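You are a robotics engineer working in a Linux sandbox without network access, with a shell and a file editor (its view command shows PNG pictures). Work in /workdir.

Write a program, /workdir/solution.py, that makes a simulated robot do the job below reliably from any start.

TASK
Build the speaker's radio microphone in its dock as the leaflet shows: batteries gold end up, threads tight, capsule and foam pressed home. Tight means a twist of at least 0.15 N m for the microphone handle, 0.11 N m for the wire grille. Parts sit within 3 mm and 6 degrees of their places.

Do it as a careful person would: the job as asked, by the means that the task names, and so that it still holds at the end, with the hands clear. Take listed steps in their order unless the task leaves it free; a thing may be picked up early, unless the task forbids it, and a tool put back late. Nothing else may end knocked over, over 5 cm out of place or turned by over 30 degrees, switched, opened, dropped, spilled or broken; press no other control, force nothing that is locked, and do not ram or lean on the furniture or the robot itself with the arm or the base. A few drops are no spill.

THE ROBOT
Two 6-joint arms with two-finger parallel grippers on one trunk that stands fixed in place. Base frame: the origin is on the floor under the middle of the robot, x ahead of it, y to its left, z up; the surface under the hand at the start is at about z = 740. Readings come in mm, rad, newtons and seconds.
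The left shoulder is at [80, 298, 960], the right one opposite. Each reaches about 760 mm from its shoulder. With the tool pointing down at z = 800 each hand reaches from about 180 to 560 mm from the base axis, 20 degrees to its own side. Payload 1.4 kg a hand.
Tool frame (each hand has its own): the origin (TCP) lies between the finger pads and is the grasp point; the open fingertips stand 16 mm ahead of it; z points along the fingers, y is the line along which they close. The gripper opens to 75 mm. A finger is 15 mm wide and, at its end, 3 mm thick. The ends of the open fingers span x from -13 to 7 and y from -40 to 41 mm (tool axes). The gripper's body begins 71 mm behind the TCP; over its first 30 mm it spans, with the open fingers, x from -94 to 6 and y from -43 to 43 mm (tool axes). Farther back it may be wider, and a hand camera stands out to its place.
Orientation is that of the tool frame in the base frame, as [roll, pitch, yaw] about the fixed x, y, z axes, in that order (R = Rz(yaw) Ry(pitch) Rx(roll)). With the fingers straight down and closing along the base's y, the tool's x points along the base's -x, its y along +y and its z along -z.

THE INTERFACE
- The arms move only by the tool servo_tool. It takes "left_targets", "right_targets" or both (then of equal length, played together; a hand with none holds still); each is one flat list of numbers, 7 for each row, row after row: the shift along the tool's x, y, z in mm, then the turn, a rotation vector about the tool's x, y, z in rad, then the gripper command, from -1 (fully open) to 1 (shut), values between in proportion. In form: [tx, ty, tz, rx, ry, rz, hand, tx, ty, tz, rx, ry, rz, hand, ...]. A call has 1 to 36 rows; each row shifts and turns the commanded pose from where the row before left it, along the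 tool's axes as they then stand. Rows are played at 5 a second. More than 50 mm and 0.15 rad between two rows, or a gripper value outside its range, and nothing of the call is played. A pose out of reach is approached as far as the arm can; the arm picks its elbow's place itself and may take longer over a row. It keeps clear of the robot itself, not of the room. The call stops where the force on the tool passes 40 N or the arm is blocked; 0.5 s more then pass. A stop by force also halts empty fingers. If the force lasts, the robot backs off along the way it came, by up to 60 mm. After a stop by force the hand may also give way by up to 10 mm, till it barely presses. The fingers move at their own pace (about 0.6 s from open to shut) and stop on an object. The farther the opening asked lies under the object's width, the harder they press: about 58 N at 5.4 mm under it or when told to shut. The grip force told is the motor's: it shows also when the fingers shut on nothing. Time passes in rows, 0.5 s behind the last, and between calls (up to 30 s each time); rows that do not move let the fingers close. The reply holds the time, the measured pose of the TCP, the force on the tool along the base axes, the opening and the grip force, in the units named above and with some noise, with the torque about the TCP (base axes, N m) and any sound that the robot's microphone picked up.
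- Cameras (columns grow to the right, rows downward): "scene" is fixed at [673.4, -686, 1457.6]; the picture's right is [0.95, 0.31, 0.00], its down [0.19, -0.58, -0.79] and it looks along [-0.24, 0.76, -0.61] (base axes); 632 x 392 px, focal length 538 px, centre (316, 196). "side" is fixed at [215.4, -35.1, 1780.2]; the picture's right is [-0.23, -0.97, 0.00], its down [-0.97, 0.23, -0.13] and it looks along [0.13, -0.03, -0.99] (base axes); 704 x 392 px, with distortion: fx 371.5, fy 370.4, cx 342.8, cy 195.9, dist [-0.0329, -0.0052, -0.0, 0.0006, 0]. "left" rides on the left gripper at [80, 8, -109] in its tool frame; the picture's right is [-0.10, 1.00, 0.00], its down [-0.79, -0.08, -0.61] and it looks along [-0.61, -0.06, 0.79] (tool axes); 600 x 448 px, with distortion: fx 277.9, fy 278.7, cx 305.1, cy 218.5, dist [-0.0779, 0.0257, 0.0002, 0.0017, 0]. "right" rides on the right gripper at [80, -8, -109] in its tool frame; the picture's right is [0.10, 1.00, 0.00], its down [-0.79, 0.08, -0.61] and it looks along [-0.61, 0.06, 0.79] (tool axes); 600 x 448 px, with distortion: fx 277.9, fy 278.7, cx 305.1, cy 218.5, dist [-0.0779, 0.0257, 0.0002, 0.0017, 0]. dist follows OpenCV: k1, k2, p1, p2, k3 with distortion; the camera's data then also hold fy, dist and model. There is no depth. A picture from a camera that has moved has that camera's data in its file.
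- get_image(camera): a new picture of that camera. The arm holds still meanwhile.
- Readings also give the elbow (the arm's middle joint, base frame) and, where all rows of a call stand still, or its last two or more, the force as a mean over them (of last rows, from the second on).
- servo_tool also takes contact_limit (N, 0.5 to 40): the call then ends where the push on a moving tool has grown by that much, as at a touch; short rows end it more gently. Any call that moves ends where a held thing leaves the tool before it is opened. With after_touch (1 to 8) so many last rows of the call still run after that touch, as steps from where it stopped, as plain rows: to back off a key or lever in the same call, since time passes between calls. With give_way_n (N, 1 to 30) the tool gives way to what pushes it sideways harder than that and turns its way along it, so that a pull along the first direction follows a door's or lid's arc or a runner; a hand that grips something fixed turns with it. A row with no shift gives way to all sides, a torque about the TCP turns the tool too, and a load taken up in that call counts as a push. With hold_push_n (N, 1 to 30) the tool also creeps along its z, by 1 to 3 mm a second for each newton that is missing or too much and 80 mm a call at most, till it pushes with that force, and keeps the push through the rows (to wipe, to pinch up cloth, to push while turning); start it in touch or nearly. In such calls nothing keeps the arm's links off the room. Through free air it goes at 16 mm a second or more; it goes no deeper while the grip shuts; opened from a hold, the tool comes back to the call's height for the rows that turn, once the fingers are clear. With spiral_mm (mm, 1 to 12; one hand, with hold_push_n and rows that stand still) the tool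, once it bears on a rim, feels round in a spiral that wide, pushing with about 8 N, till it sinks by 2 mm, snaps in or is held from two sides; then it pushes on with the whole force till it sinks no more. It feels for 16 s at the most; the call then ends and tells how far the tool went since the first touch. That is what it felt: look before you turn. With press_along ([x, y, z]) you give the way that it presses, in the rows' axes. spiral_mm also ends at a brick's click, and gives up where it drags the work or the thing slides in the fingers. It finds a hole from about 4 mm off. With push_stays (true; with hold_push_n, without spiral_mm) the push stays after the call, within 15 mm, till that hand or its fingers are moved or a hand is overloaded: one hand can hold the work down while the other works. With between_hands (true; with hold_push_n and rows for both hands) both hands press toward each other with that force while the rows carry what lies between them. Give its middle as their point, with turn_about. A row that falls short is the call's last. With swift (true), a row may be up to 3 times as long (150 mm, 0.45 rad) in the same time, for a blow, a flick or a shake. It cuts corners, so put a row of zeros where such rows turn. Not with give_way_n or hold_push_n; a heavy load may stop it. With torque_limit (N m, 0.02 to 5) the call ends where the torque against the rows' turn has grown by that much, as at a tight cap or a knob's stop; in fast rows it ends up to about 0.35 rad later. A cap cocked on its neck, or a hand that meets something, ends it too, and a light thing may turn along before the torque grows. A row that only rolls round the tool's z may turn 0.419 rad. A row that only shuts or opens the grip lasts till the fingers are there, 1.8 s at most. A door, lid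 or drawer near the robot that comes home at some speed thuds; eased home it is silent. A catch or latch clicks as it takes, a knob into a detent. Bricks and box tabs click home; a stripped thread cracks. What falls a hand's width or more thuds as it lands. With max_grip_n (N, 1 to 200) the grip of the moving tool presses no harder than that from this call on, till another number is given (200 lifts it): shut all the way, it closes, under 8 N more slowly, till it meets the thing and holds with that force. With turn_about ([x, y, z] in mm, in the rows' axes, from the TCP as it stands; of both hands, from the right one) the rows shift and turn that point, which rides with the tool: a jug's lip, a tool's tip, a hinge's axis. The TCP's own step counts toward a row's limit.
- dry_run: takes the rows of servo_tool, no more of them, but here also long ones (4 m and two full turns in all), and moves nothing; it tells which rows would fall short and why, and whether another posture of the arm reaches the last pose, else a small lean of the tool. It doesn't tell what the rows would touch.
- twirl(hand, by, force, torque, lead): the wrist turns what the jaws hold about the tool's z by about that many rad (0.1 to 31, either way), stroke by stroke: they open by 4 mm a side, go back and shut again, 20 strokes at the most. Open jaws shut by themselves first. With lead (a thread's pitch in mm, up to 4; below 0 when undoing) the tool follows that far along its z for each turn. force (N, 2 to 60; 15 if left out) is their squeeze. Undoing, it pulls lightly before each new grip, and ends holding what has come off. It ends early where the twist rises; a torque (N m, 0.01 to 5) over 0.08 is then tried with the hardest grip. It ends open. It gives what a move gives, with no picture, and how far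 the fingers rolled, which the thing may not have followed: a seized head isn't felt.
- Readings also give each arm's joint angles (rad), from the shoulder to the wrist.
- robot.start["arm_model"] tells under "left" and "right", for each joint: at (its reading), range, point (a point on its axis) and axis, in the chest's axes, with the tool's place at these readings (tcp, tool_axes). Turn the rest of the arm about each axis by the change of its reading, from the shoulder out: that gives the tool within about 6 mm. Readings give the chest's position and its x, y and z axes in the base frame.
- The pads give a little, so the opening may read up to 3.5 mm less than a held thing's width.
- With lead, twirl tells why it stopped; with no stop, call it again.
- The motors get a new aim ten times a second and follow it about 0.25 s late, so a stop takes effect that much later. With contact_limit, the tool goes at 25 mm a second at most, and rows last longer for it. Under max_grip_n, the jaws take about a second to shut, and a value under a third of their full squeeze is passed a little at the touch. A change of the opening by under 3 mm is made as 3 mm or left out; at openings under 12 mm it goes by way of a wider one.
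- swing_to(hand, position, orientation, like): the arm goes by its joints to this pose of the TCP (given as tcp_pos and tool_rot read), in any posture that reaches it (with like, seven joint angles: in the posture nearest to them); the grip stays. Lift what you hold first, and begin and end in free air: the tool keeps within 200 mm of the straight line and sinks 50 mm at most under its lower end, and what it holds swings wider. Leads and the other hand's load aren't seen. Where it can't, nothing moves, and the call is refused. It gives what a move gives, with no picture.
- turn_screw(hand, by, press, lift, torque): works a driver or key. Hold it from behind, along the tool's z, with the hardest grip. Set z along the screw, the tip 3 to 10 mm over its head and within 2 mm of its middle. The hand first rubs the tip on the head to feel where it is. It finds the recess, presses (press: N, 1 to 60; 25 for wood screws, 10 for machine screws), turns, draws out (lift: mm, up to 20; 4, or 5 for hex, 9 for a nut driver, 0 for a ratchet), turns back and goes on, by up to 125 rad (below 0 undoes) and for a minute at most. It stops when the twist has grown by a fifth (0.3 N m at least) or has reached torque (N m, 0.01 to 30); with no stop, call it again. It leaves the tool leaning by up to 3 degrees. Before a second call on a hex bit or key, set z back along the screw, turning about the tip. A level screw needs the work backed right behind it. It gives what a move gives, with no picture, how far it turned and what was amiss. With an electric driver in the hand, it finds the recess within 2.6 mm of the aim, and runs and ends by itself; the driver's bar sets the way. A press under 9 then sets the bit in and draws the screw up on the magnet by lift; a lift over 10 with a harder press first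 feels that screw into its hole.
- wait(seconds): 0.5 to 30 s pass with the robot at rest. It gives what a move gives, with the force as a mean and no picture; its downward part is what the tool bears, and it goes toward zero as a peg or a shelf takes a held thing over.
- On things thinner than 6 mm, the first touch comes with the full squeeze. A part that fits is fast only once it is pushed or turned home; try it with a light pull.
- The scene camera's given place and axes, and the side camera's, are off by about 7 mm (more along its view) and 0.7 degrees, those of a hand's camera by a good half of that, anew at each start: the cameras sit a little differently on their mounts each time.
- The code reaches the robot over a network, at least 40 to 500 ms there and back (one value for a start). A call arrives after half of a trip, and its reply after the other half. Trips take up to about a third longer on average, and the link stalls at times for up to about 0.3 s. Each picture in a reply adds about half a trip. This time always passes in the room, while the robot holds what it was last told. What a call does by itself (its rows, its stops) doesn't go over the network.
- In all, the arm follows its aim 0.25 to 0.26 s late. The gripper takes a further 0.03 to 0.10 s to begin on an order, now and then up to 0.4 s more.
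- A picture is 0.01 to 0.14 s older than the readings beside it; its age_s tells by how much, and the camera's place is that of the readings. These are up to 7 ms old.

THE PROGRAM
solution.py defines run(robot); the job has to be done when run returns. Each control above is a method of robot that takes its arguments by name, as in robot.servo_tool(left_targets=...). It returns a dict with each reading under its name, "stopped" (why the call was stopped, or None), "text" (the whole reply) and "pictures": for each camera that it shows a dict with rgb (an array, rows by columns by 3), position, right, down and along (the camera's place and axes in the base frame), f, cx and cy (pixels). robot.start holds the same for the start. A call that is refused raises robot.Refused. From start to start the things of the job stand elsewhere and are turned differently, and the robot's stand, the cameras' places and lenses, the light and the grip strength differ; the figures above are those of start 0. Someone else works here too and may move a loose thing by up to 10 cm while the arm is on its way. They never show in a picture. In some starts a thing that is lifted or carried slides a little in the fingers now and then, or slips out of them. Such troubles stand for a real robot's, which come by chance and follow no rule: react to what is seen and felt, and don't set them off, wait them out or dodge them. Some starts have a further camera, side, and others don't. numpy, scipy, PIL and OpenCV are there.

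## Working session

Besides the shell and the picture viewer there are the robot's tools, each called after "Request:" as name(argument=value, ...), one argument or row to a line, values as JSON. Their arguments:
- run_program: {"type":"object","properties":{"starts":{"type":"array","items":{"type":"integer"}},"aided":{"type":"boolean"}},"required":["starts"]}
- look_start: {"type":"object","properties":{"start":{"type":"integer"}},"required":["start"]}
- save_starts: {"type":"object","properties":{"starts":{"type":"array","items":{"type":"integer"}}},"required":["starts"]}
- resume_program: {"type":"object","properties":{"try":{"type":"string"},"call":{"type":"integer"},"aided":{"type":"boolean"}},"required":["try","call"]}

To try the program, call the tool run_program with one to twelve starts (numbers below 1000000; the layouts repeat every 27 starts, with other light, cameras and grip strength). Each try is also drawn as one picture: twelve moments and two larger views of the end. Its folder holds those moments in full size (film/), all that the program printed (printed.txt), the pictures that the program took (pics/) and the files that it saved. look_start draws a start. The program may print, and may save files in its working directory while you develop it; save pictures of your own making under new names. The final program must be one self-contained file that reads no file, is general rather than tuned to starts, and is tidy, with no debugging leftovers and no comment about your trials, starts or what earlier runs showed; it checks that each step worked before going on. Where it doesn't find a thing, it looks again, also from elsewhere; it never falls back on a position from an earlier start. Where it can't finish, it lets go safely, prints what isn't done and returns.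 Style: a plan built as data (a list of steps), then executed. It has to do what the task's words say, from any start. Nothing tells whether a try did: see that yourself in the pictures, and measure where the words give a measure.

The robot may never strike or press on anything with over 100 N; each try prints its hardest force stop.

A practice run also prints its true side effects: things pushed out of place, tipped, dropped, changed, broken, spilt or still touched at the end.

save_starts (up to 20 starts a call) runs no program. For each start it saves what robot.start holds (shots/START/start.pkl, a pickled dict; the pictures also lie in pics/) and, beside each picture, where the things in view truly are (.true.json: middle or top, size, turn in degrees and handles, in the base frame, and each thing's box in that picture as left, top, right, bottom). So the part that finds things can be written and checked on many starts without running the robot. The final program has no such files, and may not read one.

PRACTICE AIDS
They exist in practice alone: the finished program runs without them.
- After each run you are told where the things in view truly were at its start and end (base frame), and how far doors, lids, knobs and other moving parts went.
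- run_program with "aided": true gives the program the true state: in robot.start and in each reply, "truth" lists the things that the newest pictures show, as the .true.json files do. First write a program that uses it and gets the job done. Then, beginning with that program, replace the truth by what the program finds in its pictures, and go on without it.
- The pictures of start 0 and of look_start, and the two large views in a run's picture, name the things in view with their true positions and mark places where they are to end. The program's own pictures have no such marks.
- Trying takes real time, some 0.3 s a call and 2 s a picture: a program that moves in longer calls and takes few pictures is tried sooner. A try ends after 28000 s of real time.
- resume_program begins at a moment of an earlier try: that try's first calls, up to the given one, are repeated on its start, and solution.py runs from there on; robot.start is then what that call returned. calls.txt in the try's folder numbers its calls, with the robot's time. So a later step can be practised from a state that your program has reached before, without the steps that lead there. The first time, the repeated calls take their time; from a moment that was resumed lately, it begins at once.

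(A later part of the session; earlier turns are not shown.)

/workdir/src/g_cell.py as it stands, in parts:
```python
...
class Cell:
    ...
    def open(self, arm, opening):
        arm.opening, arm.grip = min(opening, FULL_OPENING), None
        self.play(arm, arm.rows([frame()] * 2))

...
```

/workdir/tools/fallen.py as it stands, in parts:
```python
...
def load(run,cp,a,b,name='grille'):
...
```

```bash
cd /workdir && rm -f view/a.png; cat > /tmp/c1.py <<'E'
import json, glob, cv2, numpy as np
ims = []
for s in range(40):
    for cam in ('scene',):
        f = glob.glob(f'shots/{s}/pics/*{cam}.png')[0]
        T = json.load(open(f.replace('.png', '.true.json'))); T = T['things'] if isinstance(T, dict) else T
        im = cv2.imread(f)
        for t in T:
            if 'slim' in t['name']:
                l, tp, r, b = [t[k] for k in t if 'box' in k][0]; cx, cy = (l + r) // 2, (tp + b) // 2
                c = im[max(int(cy) - 18, 0):int(cy) + 18, max(int(cx) - 12, 0):int(cx) + 12]
                if c.size: ims.append(cv2.resize(c, (60, 90), interpolation=cv2.INTER_CUBIC))
print(len(ims))
while len(ims) % 20: ims.append(0 * ims[0])
cv2.imwrite('view/a.png', np.vstack([np.hstack(ims[i:i + 20]) for i in range(0, len(ims), 20)]))
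E
python3 /tmp/c1.py
```

```text
Traceback (most recent call last):
  File "/tmp/c1.py", line 10, in <module>
    l, tp, r, b = [t[k] for k in t if 'box' in k][0]; cx, cy = (l + r) // 2, (tp + b) // 2
                  ~~~~~~~~~~~~~~~~~~~~~~~~~~~~~~~^^^
IndexError: list index out of range
```

View /workdir/view/a.png

```text
The path /workdir/view/a.png does not exist. Please provide a valid path.
```

```bash
cd /workdir && ls shots/3 shots/3/pics; python3 -c "
import json,glob
T=json.load(open(glob.glob('shots/3/pics/*scene*.true.json')[0])); print(type(T)); print(str(T)[:700])"
```

```text
shots/3:
pics
start.pkl

shots/3/pics:
000_left.json
000_left.png
000_left.true.json
000_right.json
000_right.png
000_right.true.json
000_scene.json
000_scene.png
000_scene.true.json
000_side.json
000_side.png
000_side.true.json
<class 'dict'>
{'time_s': 0.0, 'things': [{'name': 'microphone dock', 'centre': [453.0, -104.0, 755.0], 'size': [112.0, 112.0, 30.0], 'yaw': -95.0, 'tilt': 0, 'foot_top_z': [740.0, 770.0], 'box': [275, 153, 317, 188]}, {'name': 'battery barrel', 'centre': [524.0, 99.0, 778.0], 'size': [36.0, 36.0, 77.0], 'yaw': -72.0, 'tilt': 0, 'foot_top_z': [740.0, 817.0], 'box': [240, 206, 257, 233]}, {'name': 'slim battery', 'centre': [306.0, -145.0, 765.0], 'size': [14.0, 14.0, 50.0], 'yaw': 48.0, 'tilt': 0, 'foot_top_z': [740.0, 790.0], 'box': [350, 155, 356, 170]}, {'name': 'slim battery', 'centre': [333.0, 187.0, 765.0], 'size': [14.0, 14.0, 50.0], 'yaw': 20.0, 'tilt': 0, 'foot_top_z': [740.0, 790.0]}, {'name': 'si
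```

```bash
cd /workdir && sed -i "s/if 'slim' in t\['name'\]:/if 'slim' in t['name'] and 'box' in t:/; s/\[t\[k\] for k in t if 'box' in k\]\[0\]/t['box']/" /tmp/c1.py && python3 /tmp/c1.py
```

```text
78
```

View /workdir/view/a.png

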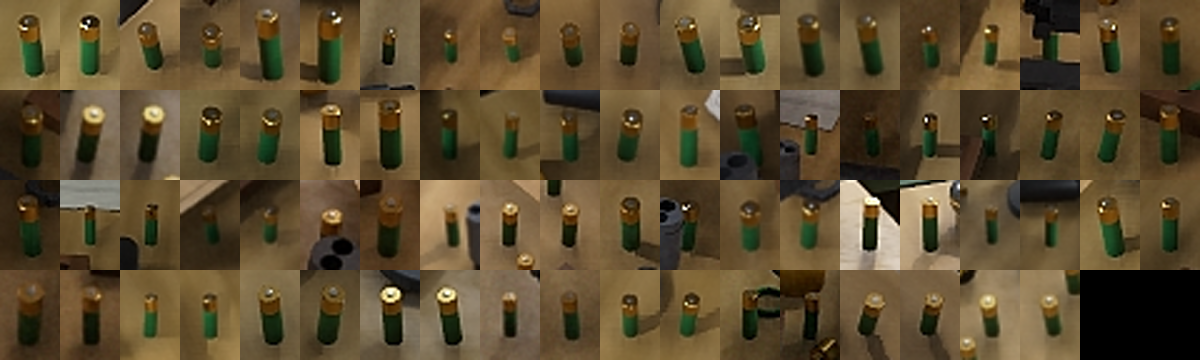

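```bash
cd /workdir && echo "exec(open('/workdir/tools/aided.py').read())" > solution.py; cp -r src src_run049
```

```text
(no output)
```

Request:
run_program(
  starts=[54,55,56,58,59,62,63,66,67,68,69,70],
  aided=true,
)

```text
start 54: the program ran to its end; ended at 859 s after 368 calls; force stops 0; side effects: none; picture: runs/049_start54/film.png
truly, at the start (base frame, mm): microphone dock middle [540.0, 181.0, 755.0], turned -76.0 degrees; battery barrel middle [540.0, 29.0, 778.0], turned 96.0 degrees; slim battery middle [343.0, -102.0, 765.0], turned -70.0 degrees; slim battery middle [450.0, 1.0, 765.0], turned -135.0 degrees; six-sided ring middle [479.0, 61.0, 744.0], turned -8.0 degrees; channel ring middle [532.0, -68.0, 744.0], turned -72.0 degrees; microphone handle middle [303.0, 207.0, 760.0], turned -19.0 degrees; microphone capsule middle [517.0, -128.0, 751.0], turned -98.0 degrees; wire grille middle [310.0, 60.0, 766.0], turned -78.0 degrees; foam windscreen middle [322.0, -190.0, 763.0], turned -180.0 degrees; folded blue t-shirt middle [389.0, -437.0, 769.0], turned -89.0 degrees; folded blue t-shirt middle [385.0, -435.0, 749.0], turned -91.0 degrees; cell holder middle [398.0, 213.0, 753.0], turned -90.0 degrees; pizza box inner wall middle [426.0, 468.0, 741.0], turned to 0.0 degrees (shut 90.0, open 0.0); pizza box wall top middle [426.0, 496.0, 741.0], turned to -0.0 degrees (shut 90.0, open 0.0); pizza box left front ear middle [315.0, 524.0, 741.0], turned to -0.0 degrees (shut 90.0, open 0.0)
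truly, at the end (base frame, mm): microphone dock middle [340.0, 382.0, 755.0], turned -120.0 degrees; battery barrel middle [340.0, 382.0, 788.0], turned -121.0 degrees; slim battery middle [335.0, 375.0, 813.0], turned 78.0 degrees; slim battery middle [344.0, 388.0, 813.0], turned 167.0 degrees; six-sided ring middle [479.0, 61.0, 744.0], turned -8.0 degrees; channel ring middle [532.0, -68.0, 744.0], turned -72.0 degrees; microphone handle middle [340.0, 382.0, 867.0], turned -89.0 degrees; microphone capsule middle [517.0, -128.0, 751.0], turned -98.0 degrees; wire grille middle [310.0, 60.0, 766.0], turned -78.0 degrees; foam windscreen middle [322.0, -190.0, 763.0], turned -180.0 degrees; folded blue t-shirt middle [389.0, -437.0, 769.0], turned -89.0 degrees; folded blue t-shirt middle [385.0, -435.0, 749.0], turned -91.0 degrees; pizza box wall top middle [426.0, 496.0, 741.0], turned to -0.0 degrees (shut 90.0, open 0.0); pizza box inner wall middle [426.0, 468.0, 741.0], turned to 0.0 degrees (shut 90.0, open 0.0); pizza box front wall middle [426.0, 524.0, 741.0], turned to -0.0 degrees (shut 90.0, open 0.0); pizza box right front ear middle [538.0, 524.0, 741.0], turned to -0.0 degrees (shut 90.0, open 0.0)
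truly, parts that move: pizza box inner wall turns from 90 (shut) to 0 (open) degrees: 0 at the start, 0 to 0 on the way, 0 at the end; pizza box wall top turns from 90 (shut) to 0 (open) degrees: -0 at the start, -0 to -0 on the way, -0 at the end; pizza box left front ear turns from 90 (shut) to 0 (open) degrees: -0 at the start, -0 to -0 on the way, -0 at the end; pizza box front wall turns from 90 (shut) to 0 (open) degrees: -0 at the start, -0 to -0 on the way, -0 at the end; pizza box left side turns from 90 (shut) to 0 (open) degrees: 0 at the start, 0 to 0 on the way, 0 at the end; pizza box right front ear turns from 90 (shut) to 0 (open) degrees: -0 at the start, -0 to -0 on the way, -0 at the end
al)
                                      ~~~~~~~~~~~^^^^^^^^^^^^^
  File "/workdir/src/i_planning.py", line 204, in choose
    kinds = [(grasps(thing.name, grip, spare), penalty)
              ~~~~~~^^^^^^^^^^^^^^^^^^^^^^^^^
  File "/workdir/src/i_planning.py", line 58, in grasps
    cost[np.arange(len(SPINS)) % 4 != 2], balls = np.inf, hand_balls(opening + 7)
    ~~~~^^^^^^^^^^^^^^^^^^^^^^^^^^^^^^^^
OverflowError: cannot convert float infinity to integer

Setback: cannot convert float infinity to integer.
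Traceback dir/src/l_job.py", line 31, in do
    self.place(thing, self.things[PARTS.index(step.host)], frame(step.seat))
    ~~~~~~~~~~^^^^^^^^^^^^^^^^^^^^^^^^^^^^^^^^^^^^^^^^^^^^^^^^^^^^^^^^^^^^^^
  File "/workdir/src/k_mating.py", line 73, in place
    arm = self.fetch(thing, Goal(raised(host.world() @ seat, mate.release), rise))
  File "/workdir/src/j_handling.py", line 171, in fetch
    part, (choice, stations) = thing, self.choose(thing, goal)
                                      ~~~~~~~~~~~^^^^^^^^^^^^^
  File "/workdir/src/i_planning.py", line 204, in choose
    kinds = [(grasps(thing.name, grip, spare), penalty)
              ~~~~~~^^^^^^^^^^^^^^^^^^^^^^^^^
  File "/workdir/src/i_planning.py", line 58, in grasps
    cost[np.arange(len(SPINS)) % 4 != 2], balls = np.inf, hand_balls(opening + 7)
    ~~~~^^^^^^^^^^^^^^^^^^^^^^^^^^^^^^^^
OverflowError: cannot convert float infinity to integer

Setback: cannot convert float infinity to integer.
Traceback dir/src/l_job.py", line 31, in do
    self.place(thing, self.things[PARTS.index(step.host)], frame(step.seat))
    ~~~~~~~~~~^^^^^^^^^^^^^^^^^^^^^^^^^^^^^^^^^^^^^^^^^^^^^^^^^^^^^^^^^^^^^^
  File "/workdir/src/k_mating.py", line 73, in place
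    arm = self.fetch(thing, Goal(raised(host.world() @ seat, mate.release), rise))
  File "/workdir/src/j_handling.py", line 171, in fetch
    part, (choice, stations) = thing, self.choose(thing, goal)
                                      ~~~~~~~~~~~^^^^^^^^^^^^^
  File "/workdir/src/i_planning.py", line 204, in choose
    kinds = [(grasps(thing.name, grip, spare), penalty)
              ~~~~~~^^^^^^^^^^^^^^^^^^^^^^^^^
  File "/workdir/src/i_planning.py", line 58, in grasps
    cost[np.arange(len(SPINS)) % 4 != 2], balls = np.inf, hand_balls(opening + 7)
    ~~~~^^^^^^^^^^^^^^^^^^^^^^^^^^^^^^^^
OverflowError: cannot convert float infinity to integer

Setback: cannot convert float infinity to integer.
Not done: six-sided ring, channel ring, capsule, grille, foam.

start 55: the program ran to its end; ended at 303 s after 144 calls; force stops 0; side effects: rm barrel is still touched; picture: runs/049_start55/film.png
truly, at the start (base frame, mm): microphone dock middle [669.0, -142.0, 755.0], turned -149.0 degrees; battery barrel middle [555.0, 180.0, 778.0], turned -165.0 degrees; slim battery middle [394.0, -258.0, 765.0], turned 100.0 degrees; slim battery middle [550.0, -275.0, 765.0], turned 34.0 degrees; six-sided ring middle [649.0, 67.0, 744.0], turned -90.0 degrees; channel ring middle [514.0, -145.0, 744.0], turned 77.0 degrees; microphone handle middle [438.0, -104.0, 760.0], turned 70.0 degrees; microphone capsule middle [419.0, 59.0, 751.0], turned 176.0 degrees; wire grille middle [496.0, -307.0, 766.0], turned 2.0 degrees; foam windscreen middle [681.0, -325.0, 763.0], turned -81.0 degrees; pizza box left front ear middle [415.0, 374.0, 741.0], turned to -0.0 degrees (shut 90.0, open 0.0); pizza box left side middle [415.0, 491.0, 741.0], turned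 to 0.0 degrees (shut 90.0, open 0.0); capsule holder middle [498.0, -222.0, 748.0], turned -90.0 degrees; pizza box front wall middle [526.0, 374.0, 741.0], turned to -0.0 degrees (shut 90.0, open 0.0); pizza box left back ear middle [415.0, 607.0, 741.0], turned to 0.0 degrees (shut 90.0, open 0.0); pizza box wall top middle [526.0, 346.0, 741.0], turned to -0.0 degrees (shut 90.0, open 0.0)
truly, at the end (base frame, mm): microphone dock middle [407.0, -332.0, 755.0], turned -120.0 degrees; battery barrel middle [199.0, -488.0, 998.0], turned 21.0 degrees; slim battery middle [394.0, -258.0, 765.0], turned 100.0 degrees; slim battery middle [550.0, -275.0, 765.0], turned 34.0 degrees; six-sided ring middle [649.0, 67.0, 744.0], turned -90.0 degrees; channel ring middle [514.0, -145.0, 744.0], turned 77.0 degrees; microphone handle middle [438.0, -104.0, 760.0], turned 70.0 degrees; microphone capsule middle [419.0, 59.0, 751.0], turned 176.0 degrees; wire grille middle [496.0, -307.0, 766.0], turned 2.0 degrees; foam windscreen middle [681.0, -325.0, 763.0], turned -81.0 degrees; pizza box left side middle [415.0, 491.0, 741.0], turned to 0.0 degrees (shut 90.0, open 0.0); pizza box left front ear middle [415.0, 374.0, 741.0], turned to -0.0 degrees (shut 90.0, open 0.0); pizza box left back ear middle [415.0, 607.0, 741.0], turned to 0.0 degrees (shut 90.0, open 0.0); folded blue t-shirt middle [489.0, -587.0, 769.0], turned -89.0 degrees; folded blue t-shirt middle [485.0, -585.0, 749.0], turned -91.0 degrees; pizza box middle [526.0, 491.0, 741.0], turned 0.0 degrees
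truly, parts that move: pizza box left front ear turns from 90 (shut) to 0 (open) degrees: -0 at the start, -0 to -0 on the way, -0 at the end; pizza box left side turns from 90 (shut) to 0 (open) degrees: 0 at the start, 0 to 0 on the way, 0 at the end; pizza box front wall turns from 90 (shut) to 0 (open) degrees: -0 at the start, -0 to -0 on the way, -0 at the end; pizza box left back ear turns from 90 (shut) to 0 (open) degrees: 0 at the start, 0 to 0 on the way, 0 at the end; pizza box wall top turns from 90 (shut) to 0 (open) degrees: -0 at the start, -0 to -0 on the way, -0 at the end; pizza box inner wall turns from 90 (shut) to 0 (open) degrees: 0 at the start, 0 to 0 on the way, 0 at the end; pizza box right front ear turns from 90 (shut) to 0 (open) degrees: -0 at the start, -0 to -0 on the way, -0 at the end
Setback: the right arm was stopped: stopped in row 10 (right hand): the arm was blocked; the commanded pose is now the measured one.
Setback: the part does not go in.
Setback: the barrel cannot be put there as it is held.
Setback: the barrel cannot be put there as it is held.
Setback: the barrel cannot be put there as it is held.
Setback: the barrel cannot be put there as it is held.
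Setback: a hand is still full.
Setback: the barrel cannot be put there as it is held.
Setback: the barrel cannot be put there as it is held.
Setback: the barrel cannot be put there as it is held.
Setback: the barrel cannot be put there as it is held.
Setback: a hand is still full.
Setback: the barrel cannot be put there as it is held.
Setback: the barrel cannot be put there as it is held.
Setback: the barrel cannot be put there as it is held.
Setback: the barrel cannot be put there as it is held.
Setback: a hand is still full.
Setback: the barrel cannot be put there as it is held.
Setback: the barrel cannot be put there as it is held.
Setback: the barrel cannot be put there as it is held.
Setback: the barrel cannot be put there as it is held.
Setback: a hand is still full.
Setback: the barrel cannot be put there as it is held.
Setback: the barrel cannot be put there as it is held.
Setback: the barrel cannot be put there as it is held.
Setback: the barrel cannot be put there as it is held.
Setback: a hand is still full.
Setback: the barrel cannot be put there as it is held.
Setback: the barrel cannot be put there as it is held.
Setback: the barrel cannot be put there as it is held.
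Setback: the barrel cannot be put there as it is held.
Setback: a hand is still full.
Setback: the barrel cannot be put there as it is held.
Setback: the barrel cannot be put there as it is held.
Setback: the barrel cannot be put there as it is held.
Not done: barrel, battery, battery, handle, six-sided ring, channel ring, capsule, grille, foam.

start 56: the program ran to its end; ended at 708 s after 453 calls; force stops 0; side effects: none; picture: runs/049_start56/film.png
truly, at the start (base frame, mm): microphone dock middle [537.0, 32.0, 755.0], turned -91.0 degrees; battery barrel middle [578.0, 260.0, 778.0], turned -24.0 degrees; slim battery middle [567.0, 140.0, 765.0], turned 146.0 degrees; slim battery middle [375.0, 132.0, 765.0], turned 78.0 degrees; six-sided ring middle [522.0, -103.0, 744.0], turned -81.0 degrees; channel ring middle [397.0, -170.0, 744.0], turned 46.0 degrees; microphone handle middle [403.0, 45.0, 760.0], turned 26.0 degrees; microphone capsule middle [652.0, 73.0, 751.0], turned -160.0 degrees; wire grille middle [376.0, -88.0, 766.0], turned 79.0 degrees; foam windscreen middle [625.0, -82.0, 763.0], turned 50.0 degrees; cell holder middle [448.0, 213.0, 753.0], turned -90.0 degrees; capsule holder middle [448.0, -72.0, 748.0], turned -90.0 degrees; pizza box inner wall middle [476.0, 468.0, 741.0], turned to 0.0 degrees (shut 90.0, open 0.0); pizza box wall top middle [476.0, 496.0, 741.0], turned to -0.0 degrees (shut 90.0, open 0.0); pizza box left front ear middle [365.0, 524.0, 741.0], turned to -0.0 degrees (shut 90.0, open 0.0); folded blue t-shirt middle [439.0, -437.0, 769.0], turned -89.0 degrees
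truly, at the end (base frame, mm): microphone dock middle [384.0, 378.0, 755.0], turned 76.0 degrees; battery barrel middle [384.0, 378.0, 788.0], turned 74.0 degrees; slim battery middle [387.0, 385.0, 813.0], turned 143.0 degrees; slim battery middle [382.0, 370.0, 813.0], turned 163.0 degrees; six-sided ring middle [522.0, -103.0, 744.0], turned -81.0 degrees; channel ring middle [397.0, -170.0, 744.0], turned 46.0 degrees; microphone handle middle [384.0, 378.0, 867.0], turned 109.0 degrees; microphone capsule middle [652.0, 73.0, 751.0], turned -160.0 degrees; wire grille middle [376.0, -88.0, 766.0], turned 79.0 degrees; foam windscreen middle [625.0, -82.0, 763.0], turned 50.0 degrees; pizza box left front ear middle [365.0, 524.0, 741.0], turned to -0.0 degrees (shut 90.0, open 0.0); folded blue t-shirt middle [439.0, -437.0, 769.0], turned -89.0 degrees; folded blue t-shirt middle [435.0, -435.0, 749.0], turned -91.0 degrees; pizza box left side middle [365.0, 641.0, 741.0], turned to 0.0 degrees (shut 90.0, open 0.0); pizza box inner wall middle [476.0, 468.0, 741.0], turned to 0.0 degrees (shut 90.0, open 0.0); pizza box wall top middle [476.0, 496.0, 741.0], turned to -0.0 degrees (shut 90.0, open 0.0)
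truly, parts that move: pizza box inner wall turns from 90 (shut) to 0 (open) degrees: 0 at the start, 0 to 0 on the way, 0 at the end; pizza box wall top turns from 90 (shut) to 0 (open) degrees: -0 at the start, -0 to -0 on the way, -0 at the end; pizza box left front ear turns from 90 (shut) to 0 (open) degrees: -0 at the start, -0 to -0 on the way, -0 at the end; pizza box front wall turns from 90 (shut) to 0 (open) degrees: -0 at the start, -0 to -0 on the way, -0 at the end; pizza box left side turns from 90 (shut) to 0 (open) degrees: 0 at the start, 0 to 0 on the way, 0 at the end; pizza box right front ear turns from 90 (shut) to 0 (open) degrees: -0 at the start, -0 to -0 on the way, -0 at the end
al)
                                      ~~~~~~~~~~~^^^^^^^^^^^^^
  File "/workdir/src/i_planning.py", line 204, in choose
    kinds = [(grasps(thing.name, grip, spare), penalty)
              ~~~~~~^^^^^^^^^^^^^^^^^^^^^^^^^
  File "/workdir/src/i_planning.py", line 58, in grasps
    cost[np.arange(len(SPINS)) % 4 != 2], balls = np.inf, hand_balls(opening + 7)
    ~~~~^^^^^^^^^^^^^^^^^^^^^^^^^^^^^^^^
OverflowError: cannot convert float infinity to integer

Setback: cannot convert float infinity to integer.
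Traceback dir/src/l_job.py", line 31, in do
    self.place(thing, self.things[PARTS.index(step.host)], frame(step.seat))
    ~~~~~~~~~~^^^^^^^^^^^^^^^^^^^^^^^^^^^^^^^^^^^^^^^^^^^^^^^^^^^^^^^^^^^^^^
  File "/workdir/src/k_mating.py", line 73, in place
    arm = self.fetch(thing, Goal(raised(host.world() @ seat, mate.release), rise))
  File "/workdir/src/j_handling.py", line 171, in fetch
    part, (choice, stations) = thing, self.choose(thing, goal)
                                      ~~~~~~~~~~~^^^^^^^^^^^^^
  File "/workdir/src/i_planning.py", line 204, in choose
    kinds = [(grasps(thing.name, grip, spare), penalty)
              ~~~~~~^^^^^^^^^^^^^^^^^^^^^^^^^
  File "/workdir/src/i_planning.py", line 58, in grasps
    cost[np.arange(len(SPINS)) % 4 != 2], balls = np.inf, hand_balls(opening + 7)
    ~~~~^^^^^^^^^^^^^^^^^^^^^^^^^^^^^^^^
OverflowError: cannot convert float infinity to integer

Setback: cannot convert float infinity to integer.
Traceback dir/src/l_job.py", line 31, in do
    self.place(thing, self.things[PARTS.index(step.host)], frame(step.seat))
    ~~~~~~~~~~^^^^^^^^^^^^^^^^^^^^^^^^^^^^^^^^^^^^^^^^^^^^^^^^^^^^^^^^^^^^^^
  File "/workdir/src/k_mating.py", line 73, in place
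    arm = self.fetch(thing, Goal(raised(host.world() @ seat, mate.release), rise))
  File "/workdir/src/j_handling.py", line 171, in fetch
    part, (choice, stations) = thing, self.choose(thing, goal)
                                      ~~~~~~~~~~~^^^^^^^^^^^^^
  File "/workdir/src/i_planning.py", line 204, in choose
    kinds = [(grasps(thing.name, grip, spare), penalty)
              ~~~~~~^^^^^^^^^^^^^^^^^^^^^^^^^
  File "/workdir/src/i_planning.py", line 58, in grasps
    cost[np.arange(len(SPINS)) % 4 != 2], balls = np.inf, hand_balls(opening + 7)
    ~~~~^^^^^^^^^^^^^^^^^^^^^^^^^^^^^^^^
OverflowError: cannot convert float infinity to integer

Setback: cannot convert float infinity to integer.
Not done: six-sided ring, channel ring, capsule, grille, foam.

start 58: the program ran to its end; ended at 700 s after 313 calls; force stops 0; side effects: none; picture: runs/049_start58/film.png
truly, at the start (base frame, mm): microphone dock middle [445.0, 105.0, 755.0], turned 48.0 degrees; battery barrel middle [373.0, 248.0, 778.0], turned 11.0 degrees; slim battery middle [240.0, 347.0, 765.0], turned 112.0 degrees; slim battery middle [311.0, 23.0, 765.0], turned 101.0 degrees; six-sided ring middle [283.0, 88.0, 744.0], turned -131.0 degrees; channel ring middle [214.0, 172.0, 744.0], turned 46.0 degrees; microphone handle middle [485.0, 281.0, 760.0], turned -6.0 degrees; microphone capsule middle [388.0, -64.0, 751.0], turned 21.0 degrees; wire grille middle [551.0, -174.0, 766.0], turned -55.0 degrees; foam windscreen middle [215.0, -20.0, 763.0], turned 146.0 degrees; capsule holder middle [298.0, -72.0, 748.0], turned -90.0 degrees; cell holder middle [298.0, 213.0, 753.0], turned -90.0 degrees; pizza box inner wall middle [326.0, 468.0, 741.0], turned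 to 0.0 degrees (shut 90.0, open 0.0); pizza box wall top middle [326.0, 496.0, 741.0], turned to -0.0 degrees (shut 90.0, open 0.0); pizza box front wall middle [326.0, 525.0, 741.0], turned to -0.0 degrees (shut 90.0, open 0.0); pizza box left front ear middle [214.0, 524.0, 741.0], turned to -0.0 degrees (shut 90.0, open 0.0)
truly, at the end (base frame, mm): microphone dock middle [334.0, 376.0, 755.0], turned 87.0 degrees; battery barrel middle [334.0, 376.0, 788.0], turned 86.0 degrees; slim battery middle [335.0, 384.0, 813.0], turned -98.0 degrees; slim battery middle [333.0, 368.0, 813.0], turned -170.0 degrees; six-sided ring middle [283.0, 88.0, 744.0], turned -131.0 degrees; channel ring middle [214.0, 172.0, 744.0], turned 46.0 degrees; microphone handle middle [334.0, 376.0, 867.0], turned -101.0 degrees; microphone capsule middle [388.0, -64.0, 751.0], turned 21.0 degrees; wire grille middle [551.0, -174.0, 766.0], turned -55.0 degrees; foam windscreen middle [215.0, -20.0, 763.0], turned 146.0 degrees; folded blue t-shirt middle [290.0, -437.0, 769.0], turned -89.0 degrees; pizza box left front ear middle [214.0, 524.0, 741.0], turned to -0.0 degrees (shut 90.0, open 0.0); folded blue t-shirt middle [285.0, -435.0, 749.0], turned -91.0 degrees; pizza box wall top middle [326.0, 496.0, 741.0], turned to -0.0 degrees (shut 90.0, open 0.0); pizza box inner wall middle [326.0, 468.0, 741.0], turned to 0.0 degrees (shut 90.0, open 0.0); pizza box front wall middle [326.0, 525.0, 741.0], turned to -0.0 degrees (shut 90.0, open 0.0)
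truly, parts that move: pizza box inner wall turns from 90 (shut) to 0 (open) degrees: 0 at the start, 0 to 0 on the way, 0 at the end; pizza box wall top turns from 90 (shut) to 0 (open) degrees: -0 at the start, -0 to -0 on the way, -0 at the end; pizza box front wall turns from 90 (shut) to 0 (open) degrees: -0 at the start, -0 to -0 on the way, -0 at the end; pizza box left front ear turns from 90 (shut) to 0 (open) degrees: -0 at the start, -0 to -0 on the way, -0 at the end; pizza box right front ear turns from 90 (shut) to 0 (open) degrees: -0 at the start, -0 to -0 on the way, -0 at the end; pizza box left side turns from 90 (shut) to 0 (open) degrees: 0 at the start, 0 to 0 on the way, 0 at the end
al)
                                      ~~~~~~~~~~~^^^^^^^^^^^^^
  File "/workdir/src/i_planning.py", line 204, in choose
    kinds = [(grasps(thing.name, grip, spare), penalty)
              ~~~~~~^^^^^^^^^^^^^^^^^^^^^^^^^
  File "/workdir/src/i_planning.py", line 58, in grasps
    cost[np.arange(len(SPINS)) % 4 != 2], balls = np.inf, hand_balls(opening + 7)
    ~~~~^^^^^^^^^^^^^^^^^^^^^^^^^^^^^^^^
OverflowError: cannot convert float infinity to integer

Setback: cannot convert float infinity to integer.
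Traceback dir/src/l_job.py", line 31, in do
    self.place(thing, self.things[PARTS.index(step.host)], frame(step.seat))
    ~~~~~~~~~~^^^^^^^^^^^^^^^^^^^^^^^^^^^^^^^^^^^^^^^^^^^^^^^^^^^^^^^^^^^^^^
  File "/workdir/src/k_mating.py", line 73, in place
    arm = self.fetch(thing, Goal(raised(host.world() @ seat, mate.release), rise))
  File "/workdir/src/j_handling.py", line 171, in fetch
    part, (choice, stations) = thing, self.choose(thing, goal)
                                      ~~~~~~~~~~~^^^^^^^^^^^^^
  File "/workdir/src/i_planning.py", line 204, in choose
    kinds = [(grasps(thing.name, grip, spare), penalty)
              ~~~~~~^^^^^^^^^^^^^^^^^^^^^^^^^
  File "/workdir/src/i_planning.py", line 58, in grasps
    cost[np.arange(len(SPINS)) % 4 != 2], balls = np.inf, hand_balls(opening + 7)
    ~~~~^^^^^^^^^^^^^^^^^^^^^^^^^^^^^^^^
OverflowError: cannot convert float infinity to integer

Setback: cannot convert float infinity to integer.
Traceback dir/src/l_job.py", line 31, in do
    self.place(thing, self.things[PARTS.index(step.host)], frame(step.seat))
    ~~~~~~~~~~^^^^^^^^^^^^^^^^^^^^^^^^^^^^^^^^^^^^^^^^^^^^^^^^^^^^^^^^^^^^^^
  File "/workdir/src/k_mating.py", line 73, in place
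    arm = self.fetch(thing, Goal(raised(host.world() @ seat, mate.release), rise))
  File "/workdir/src/j_handling.py", line 171, in fetch
    part, (choice, stations) = thing, self.choose(thing, goal)
                                      ~~~~~~~~~~~^^^^^^^^^^^^^
  File "/workdir/src/i_planning.py", line 204, in choose
    kinds = [(grasps(thing.name, grip, spare), penalty)
              ~~~~~~^^^^^^^^^^^^^^^^^^^^^^^^^
  File "/workdir/src/i_planning.py", line 58, in grasps
    cost[np.arange(len(SPINS)) % 4 != 2], balls = np.inf, hand_balls(opening + 7)
    ~~~~^^^^^^^^^^^^^^^^^^^^^^^^^^^^^^^^
OverflowError: cannot convert float infinity to integer

Setback: cannot convert float infinity to integer.
Not done: six-sided ring, channel ring, capsule, grille, foam.

start 59: the program ran to its end; ended at 566 s after 285 calls; force stops 0; side effects: none; picture: runs/049_start59/film.png
truly, at the start (base frame, mm): microphone dock middle [400.0, -102.0, 755.0], turned 90.0 degrees; battery barrel middle [321.0, 184.0, 778.0], turned 43.0 degrees; slim battery middle [603.0, 69.0, 765.0], turned 13.0 degrees; slim battery middle [479.0, 49.0, 765.0], turned 160.0 degrees; six-sided ring middle [545.0, 180.0, 744.0], turned 138.0 degrees; channel ring middle [601.0, -130.0, 744.0], turned 60.0 degrees; microphone handle middle [573.0, -63.0, 760.0], turned 55.0 degrees; microphone capsule middle [549.0, 58.0, 751.0], turned -102.0 degrees; wire grille middle [547.0, -209.0, 766.0], turned -123.0 degrees; foam windscreen middle [559.0, -335.0, 763.0], turned 13.0 degrees; cell holder middle [398.0, 63.0, 753.0], turned -90.0 degrees; capsule holder middle [398.0, -222.0, 748.0], turned -90.0 degrees; pizza box inner wall middle [426.0, 318.0, 741.0],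 turned to 0.0 degrees (shut 90.0, open 0.0); pizza box left front ear middle [315.0, 374.0, 741.0], turned to -0.0 degrees (shut 90.0, open 0.0); pizza box wall top middle [426.0, 346.0, 741.0], turned to -0.0 degrees (shut 90.0, open 0.0); pizza box front wall middle [426.0, 374.0, 741.0], turned to -0.0 degrees (shut 90.0, open 0.0)
truly, at the end (base frame, mm): microphone dock middle [331.0, -93.0, 755.0], turned 103.0 degrees; battery barrel middle [331.0, -93.0, 788.0], turned 102.0 degrees; slim battery middle [330.0, -85.0, 813.0], turned -34.0 degrees; slim battery middle [332.0, -101.0, 813.0], turned 112.0 degrees; six-sided ring middle [545.0, 180.0, 744.0], turned 138.0 degrees; channel ring middle [601.0, -130.0, 744.0], turned 60.0 degrees; microphone handle middle [331.0, -93.0, 867.0], turned -155.0 degrees; microphone capsule middle [549.0, 58.0, 751.0], turned -102.0 degrees; wire grille middle [547.0, -209.0, 766.0], turned -123.0 degrees; foam windscreen middle [559.0, -335.0, 763.0], turned 13.0 degrees; pizza box left side middle [315.0, 491.0, 741.0], turned to 0.0 degrees (shut 90.0, open 0.0); pizza box left back ear middle [315.0, 607.0, 741.0], turned to 0.0 degrees (shut 90.0, open 0.0); folded blue t-shirt middle [389.0, -587.0, 769.0], turned -89.0 degrees; pizza box left front ear middle [315.0, 374.0, 741.0], turned to -0.0 degrees (shut 90.0, open 0.0); folded blue t-shirt middle [385.0, -585.0, 749.0], turned -91.0 degrees; pizza box middle [426.0, 491.0, 741.0], turned 0.0 degrees
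truly, parts that move: pizza box inner wall turns from 90 (shut) to 0 (open) degrees: 0 at the start, 0 to 0 on the way, 0 at the end; pizza box left front ear turns from 90 (shut) to 0 (open) degrees: -0 at the start, -0 to -0 on the way, -0 at the end; pizza box wall top turns from 90 (shut) to 0 (open) degrees: -0 at the start, -0 to -0 on the way, -0 at the end; pizza box front wall turns from 90 (shut) to 0 (open) degrees: -0 at the start, -0 to -0 on the way, -0 at the end; pizza box left side turns from 90 (shut) to 0 (open) degrees: 0 at the start, 0 to 0 on the way, 0 at the end; pizza box right front ear turns from 90 (shut) to 0 (open) degrees: -0 at the start, -0 to -0 on the way, -0 at the end; pizza box left back ear turns from 90 (shut) to 0 (open) degrees: 0 at the start, 0 to 0 on the way, 0 at the end; pizza box left lid wing turns from 90 (shut) to 0 (open) degrees: 0 at the start, 0 to 0 on the way, 0 at the end
al)
                                      ~~~~~~~~~~~^^^^^^^^^^^^^
  File "/workdir/src/i_planning.py", line 204, in choose
    kinds = [(grasps(thing.name, grip, spare), penalty)
              ~~~~~~^^^^^^^^^^^^^^^^^^^^^^^^^
  File "/workdir/src/i_planning.py", line 58, in grasps
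    cost[np.arange(len(SPINS)) % 4 != 2], balls = np.inf, hand_balls(opening + 7)
    ~~~~^^^^^^^^^^^^^^^^^^^^^^^^^^^^^^^^
OverflowError: cannot convert float infinity to integer

Setback: cannot convert float infinity to integer.
Traceback dir/src/l_job.py", line 31, in do
    self.place(thing, self.things[PARTS.index(step.host)], frame(step.seat))
    ~~~~~~~~~~^^^^^^^^^^^^^^^^^^^^^^^^^^^^^^^^^^^^^^^^^^^^^^^^^^^^^^^^^^^^^^
  File "/workdir/src/k_mating.py", line 73, in place
    arm = self.fetch(thing, Goal(raised(host.world() @ seat, mate.release), rise))
  File "/workdir/src/j_handling.py", line 171, in fetch
    part, (choice, stations) = thing, self.choose(thing, goal)
                                      ~~~~~~~~~~~^^^^^^^^^^^^^
  File "/workdir/src/i_planning.py", line 204, in choose
    kinds = [(grasps(thing.name, grip, spare), penalty)
              ~~~~~~^^^^^^^^^^^^^^^^^^^^^^^^^
  File "/workdir/src/i_planning.py", line 58, in grasps
    cost[np.arange(len(SPINS)) % 4 != 2], balls = np.inf, hand_balls(opening + 7)
    ~~~~^^^^^^^^^^^^^^^^^^^^^^^^^^^^^^^^
OverflowError: cannot convert float infinity to integer

Setback: cannot convert float infinity to integer.
Traceback dir/src/l_job.py", line 31, in do
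    self.place(thing, self.things[PARTS.index(step.host)], frame(step.seat))
    ~~~~~~~~~~^^^^^^^^^^^^^^^^^^^^^^^^^^^^^^^^^^^^^^^^^^^^^^^^^^^^^^^^^^^^^^
  File "/workdir/src/k_mating.py", line 73, in place
    arm = self.fetch(thing, Goal(raised(host.world() @ seat, mate.release), rise))
  File "/workdir/src/j_handling.py", line 171, in fetch
    part, (choice, stations) = thing, self.choose(thing, goal)
                                      ~~~~~~~~~~~^^^^^^^^^^^^^
  File "/workdir/src/i_planning.py", line 204, in choose
    kinds = [(grasps(thing.name, grip, spare), penalty)
              ~~~~~~^^^^^^^^^^^^^^^^^^^^^^^^^
  File "/workdir/src/i_planning.py", line 58, in grasps
    cost[np.arange(len(SPINS)) % 4 != 2], balls = np.inf, hand_balls(opening + 7)
    ~~~~^^^^^^^^^^^^^^^^^^^^^^^^^^^^^^^^
OverflowError: cannot convert float infinity to integer

Setback: cannot convert float infinity to integer.
Not done: six-sided ring, channel ring, capsule, grille, foam.

start 62: the program ran to its end; ended at 519 s after 311 calls; force stops 0; side effects: none; picture: runs/049_start62/film.png
truly, at the start (base frame, mm): microphone dock middle [412.0, 84.0, 755.0], turned 96.0 degrees; battery barrel middle [510.0, 72.0, 778.0], turned -91.0 degrees; slim battery middle [332.0, -41.0, 765.0], turned 50.0 degrees; slim battery middle [498.0, 226.0, 765.0], turned -16.0 degrees; six-sided ring middle [571.0, 331.0, 744.0], turned 148.0 degrees; channel ring middle [627.0, -7.0, 744.0], turned 49.0 degrees; microphone handle middle [413.0, 411.0, 760.0], turned 168.0 degrees; microphone capsule middle [604.0, -75.0, 751.0], turned -109.0 degrees; wire grille middle [391.0, -129.0, 766.0], turned 130.0 degrees; foam windscreen middle [594.0, 79.0, 763.0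], turned 3.0 degrees; folded blue t-shirt middle [389.0, -387.0, 769.0], turned -89.0 degrees; folded blue t-shirt middle [385.0, -385.0, 749.0], turned -91.0 degrees; cell holder middle [398.0, 263.0, 753.0], turned -90.0 degrees; pizza box inner wall middle [426.0, 518.0, 741.0], turned to 0.0 degrees (shut 90.0, open 0.0); capsule holder middle [398.0, -22.0, 748.0], turned -90.0 degrees; pizza box left front ear middle [315.0, 574.0, 741.0], turned to -0.0 degrees (shut 90.0, open 0.0)
truly, at the end (base frame, mm): microphone dock middle [345.0, 90.0, 755.0], turned 165.0 degrees; battery barrel middle [345.0, 90.0, 788.0], turned -17.0 degrees; slim battery middle [338.0, 92.0, 813.0], turned 100.0 degrees; slim battery middle [353.0, 87.0, 813.0], turned 29.0 degrees; six-sided ring middle [571.0, 331.0, 744.0], turned 148.0 degrees; channel ring middle [627.0, -7.0, 744.0], turned 49.0 degrees; microphone handle middle [345.0, 90.0, 867.0], turned 116.0 degrees; microphone capsule middle [604.0, -75.0, 751.0], turned -109.0 degrees; wire grille middle [391.0, -129.0, 766.0], turned 130.0 degrees; foam windscreen middle [594.0, 79.0, 763.0], turned 3.0 degrees; pizza box left front ear middle [315.0, 574.0, 741.0], turned to -0.0 degrees (shut 90.0, open 0.0); folded blue t-shirt middle [389.0, -387.0, 769.0], turned -89.0 degrees; folded blue t-shirt middle [385.0, -385.0, 749.0], turned -91.0 degrees; pizza box inner wall middle [426.0, 518.0, 741.0], turned to 0.0 degrees (shut 90.0, open 0.0); pizza box wall top middle [426.0, 546.0, 741.0], turned to -0.0 degrees (shut 90.0, open 0.0); pizza box left side middle [315.0, 691.0, 741.0], turned to 0.0 degrees (shut 90.0, open 0.0)
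truly, parts that move: pizza box inner wall turns from 90 (shut) to 0 (open) degrees: 0 at the start, 0 to 0 on the way, 0 at the end; pizza box left front ear turns from 90 (shut) to 0 (open) degrees: -0 at the start, -0 to -0 on the way, -0 at the end; pizza box wall top turns from 90 (shut) to 0 (open) degrees: -0 at the start, -0 to -0 on the way, -0 at the end; pizza box front wall turns from 90 (shut) to 0 (open) degrees: -0 at the start, -0 to -0 on the way, -0 at the end; pizza box left side turns from 90 (shut) to 0 (open) degrees: 0 at the start, 0 to 0 on the way, 0 at the end; pizza box right front ear turns from 90 (shut) to 0 (open) degrees: -0 at the start, -0 to -0 on the way, -0 at the end
al)
                                      ~~~~~~~~~~~^^^^^^^^^^^^^
  File "/workdir/src/i_planning.py", line 204, in choose
    kinds = [(grasps(thing.name, grip, spare), penalty)
              ~~~~~~^^^^^^^^^^^^^^^^^^^^^^^^^
  File "/workdir/src/i_planning.py", line 58, in grasps
    cost[np.arange(len(SPINS)) % 4 != 2], balls = np.inf, hand_balls(opening + 7)
    ~~~~^^^^^^^^^^^^^^^^^^^^^^^^^^^^^^^^
OverflowError: cannot convert float infinity to integer

Setback: cannot convert float infinity to integer.
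Traceback dir/src/l_job.py", line 31, in do
    self.place(thing, self.things[PARTS.index(step.host)], frame(step.seat))
    ~~~~~~~~~~^^^^^^^^^^^^^^^^^^^^^^^^^^^^^^^^^^^^^^^^^^^^^^^^^^^^^^^^^^^^^^
  File "/workdir/src/k_mating.py", line 73, in place
    arm = self.fetch(thing, Goal(raised(host.world() @ seat, mate.release), rise))
  File "/workdir/src/j_handling.py", line 171, in fetch
    part, (choice, stations) = thing, self.choose(thing, goal)
                                      ~~~~~~~~~~~^^^^^^^^^^^^^
  File "/workdir/src/i_planning.py", line 204, in choose
    kinds = [(grasps(thing.name, grip, spare), penalty)
              ~~~~~~^^^^^^^^^^^^^^^^^^^^^^^^^
  File "/workdir/src/i_planning.py", line 58, in grasps
    cost[np.arange(len(SPINS)) % 4 != 2], balls = np.inf, hand_balls(opening + 7)
    ~~~~^^^^^^^^^^^^^^^^^^^^^^^^^^^^^^^^
OverflowError: cannot convert float infinity to integer

Setback: cannot convert float infinity to integer.
Traceback dir/src/l_job.py", line 31, in do
    self.place(thing, self.things[PARTS.index(step.host)], frame(step.seat))
    ~~~~~~~~~~^^^^^^^^^^^^^^^^^^^^^^^^^^^^^^^^^^^^^^^^^^^^^^^^^^^^^^^^^^^^^^
  File "/workdir/src/k_mating.py", line 73, in place
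    arm = self.fetch(thing, Goal(raised(host.world() @ seat, mate.release), rise))
  File "/workdir/src/j_handling.py", line 171, in fetch
    part, (choice, stations) = thing, self.choose(thing, goal)
                                      ~~~~~~~~~~~^^^^^^^^^^^^^
  File "/workdir/src/i_planning.py", line 204, in choose
    kinds = [(grasps(thing.name, grip, spare), penalty)
              ~~~~~~^^^^^^^^^^^^^^^^^^^^^^^^^
  File "/workdir/src/i_planning.py", line 58, in grasps
    cost[np.arange(len(SPINS)) % 4 != 2], balls = np.inf, hand_balls(opening + 7)
    ~~~~^^^^^^^^^^^^^^^^^^^^^^^^^^^^^^^^
OverflowError: cannot convert float infinity to integer

Setback: cannot convert float infinity to integer.
Not done: six-sided ring, channel ring, capsule, grille, foam.

start 63: the program ran to its end; ended at 493 s after 269 calls; force stops 0; side effects: none; picture: runs/049_start63/film.png
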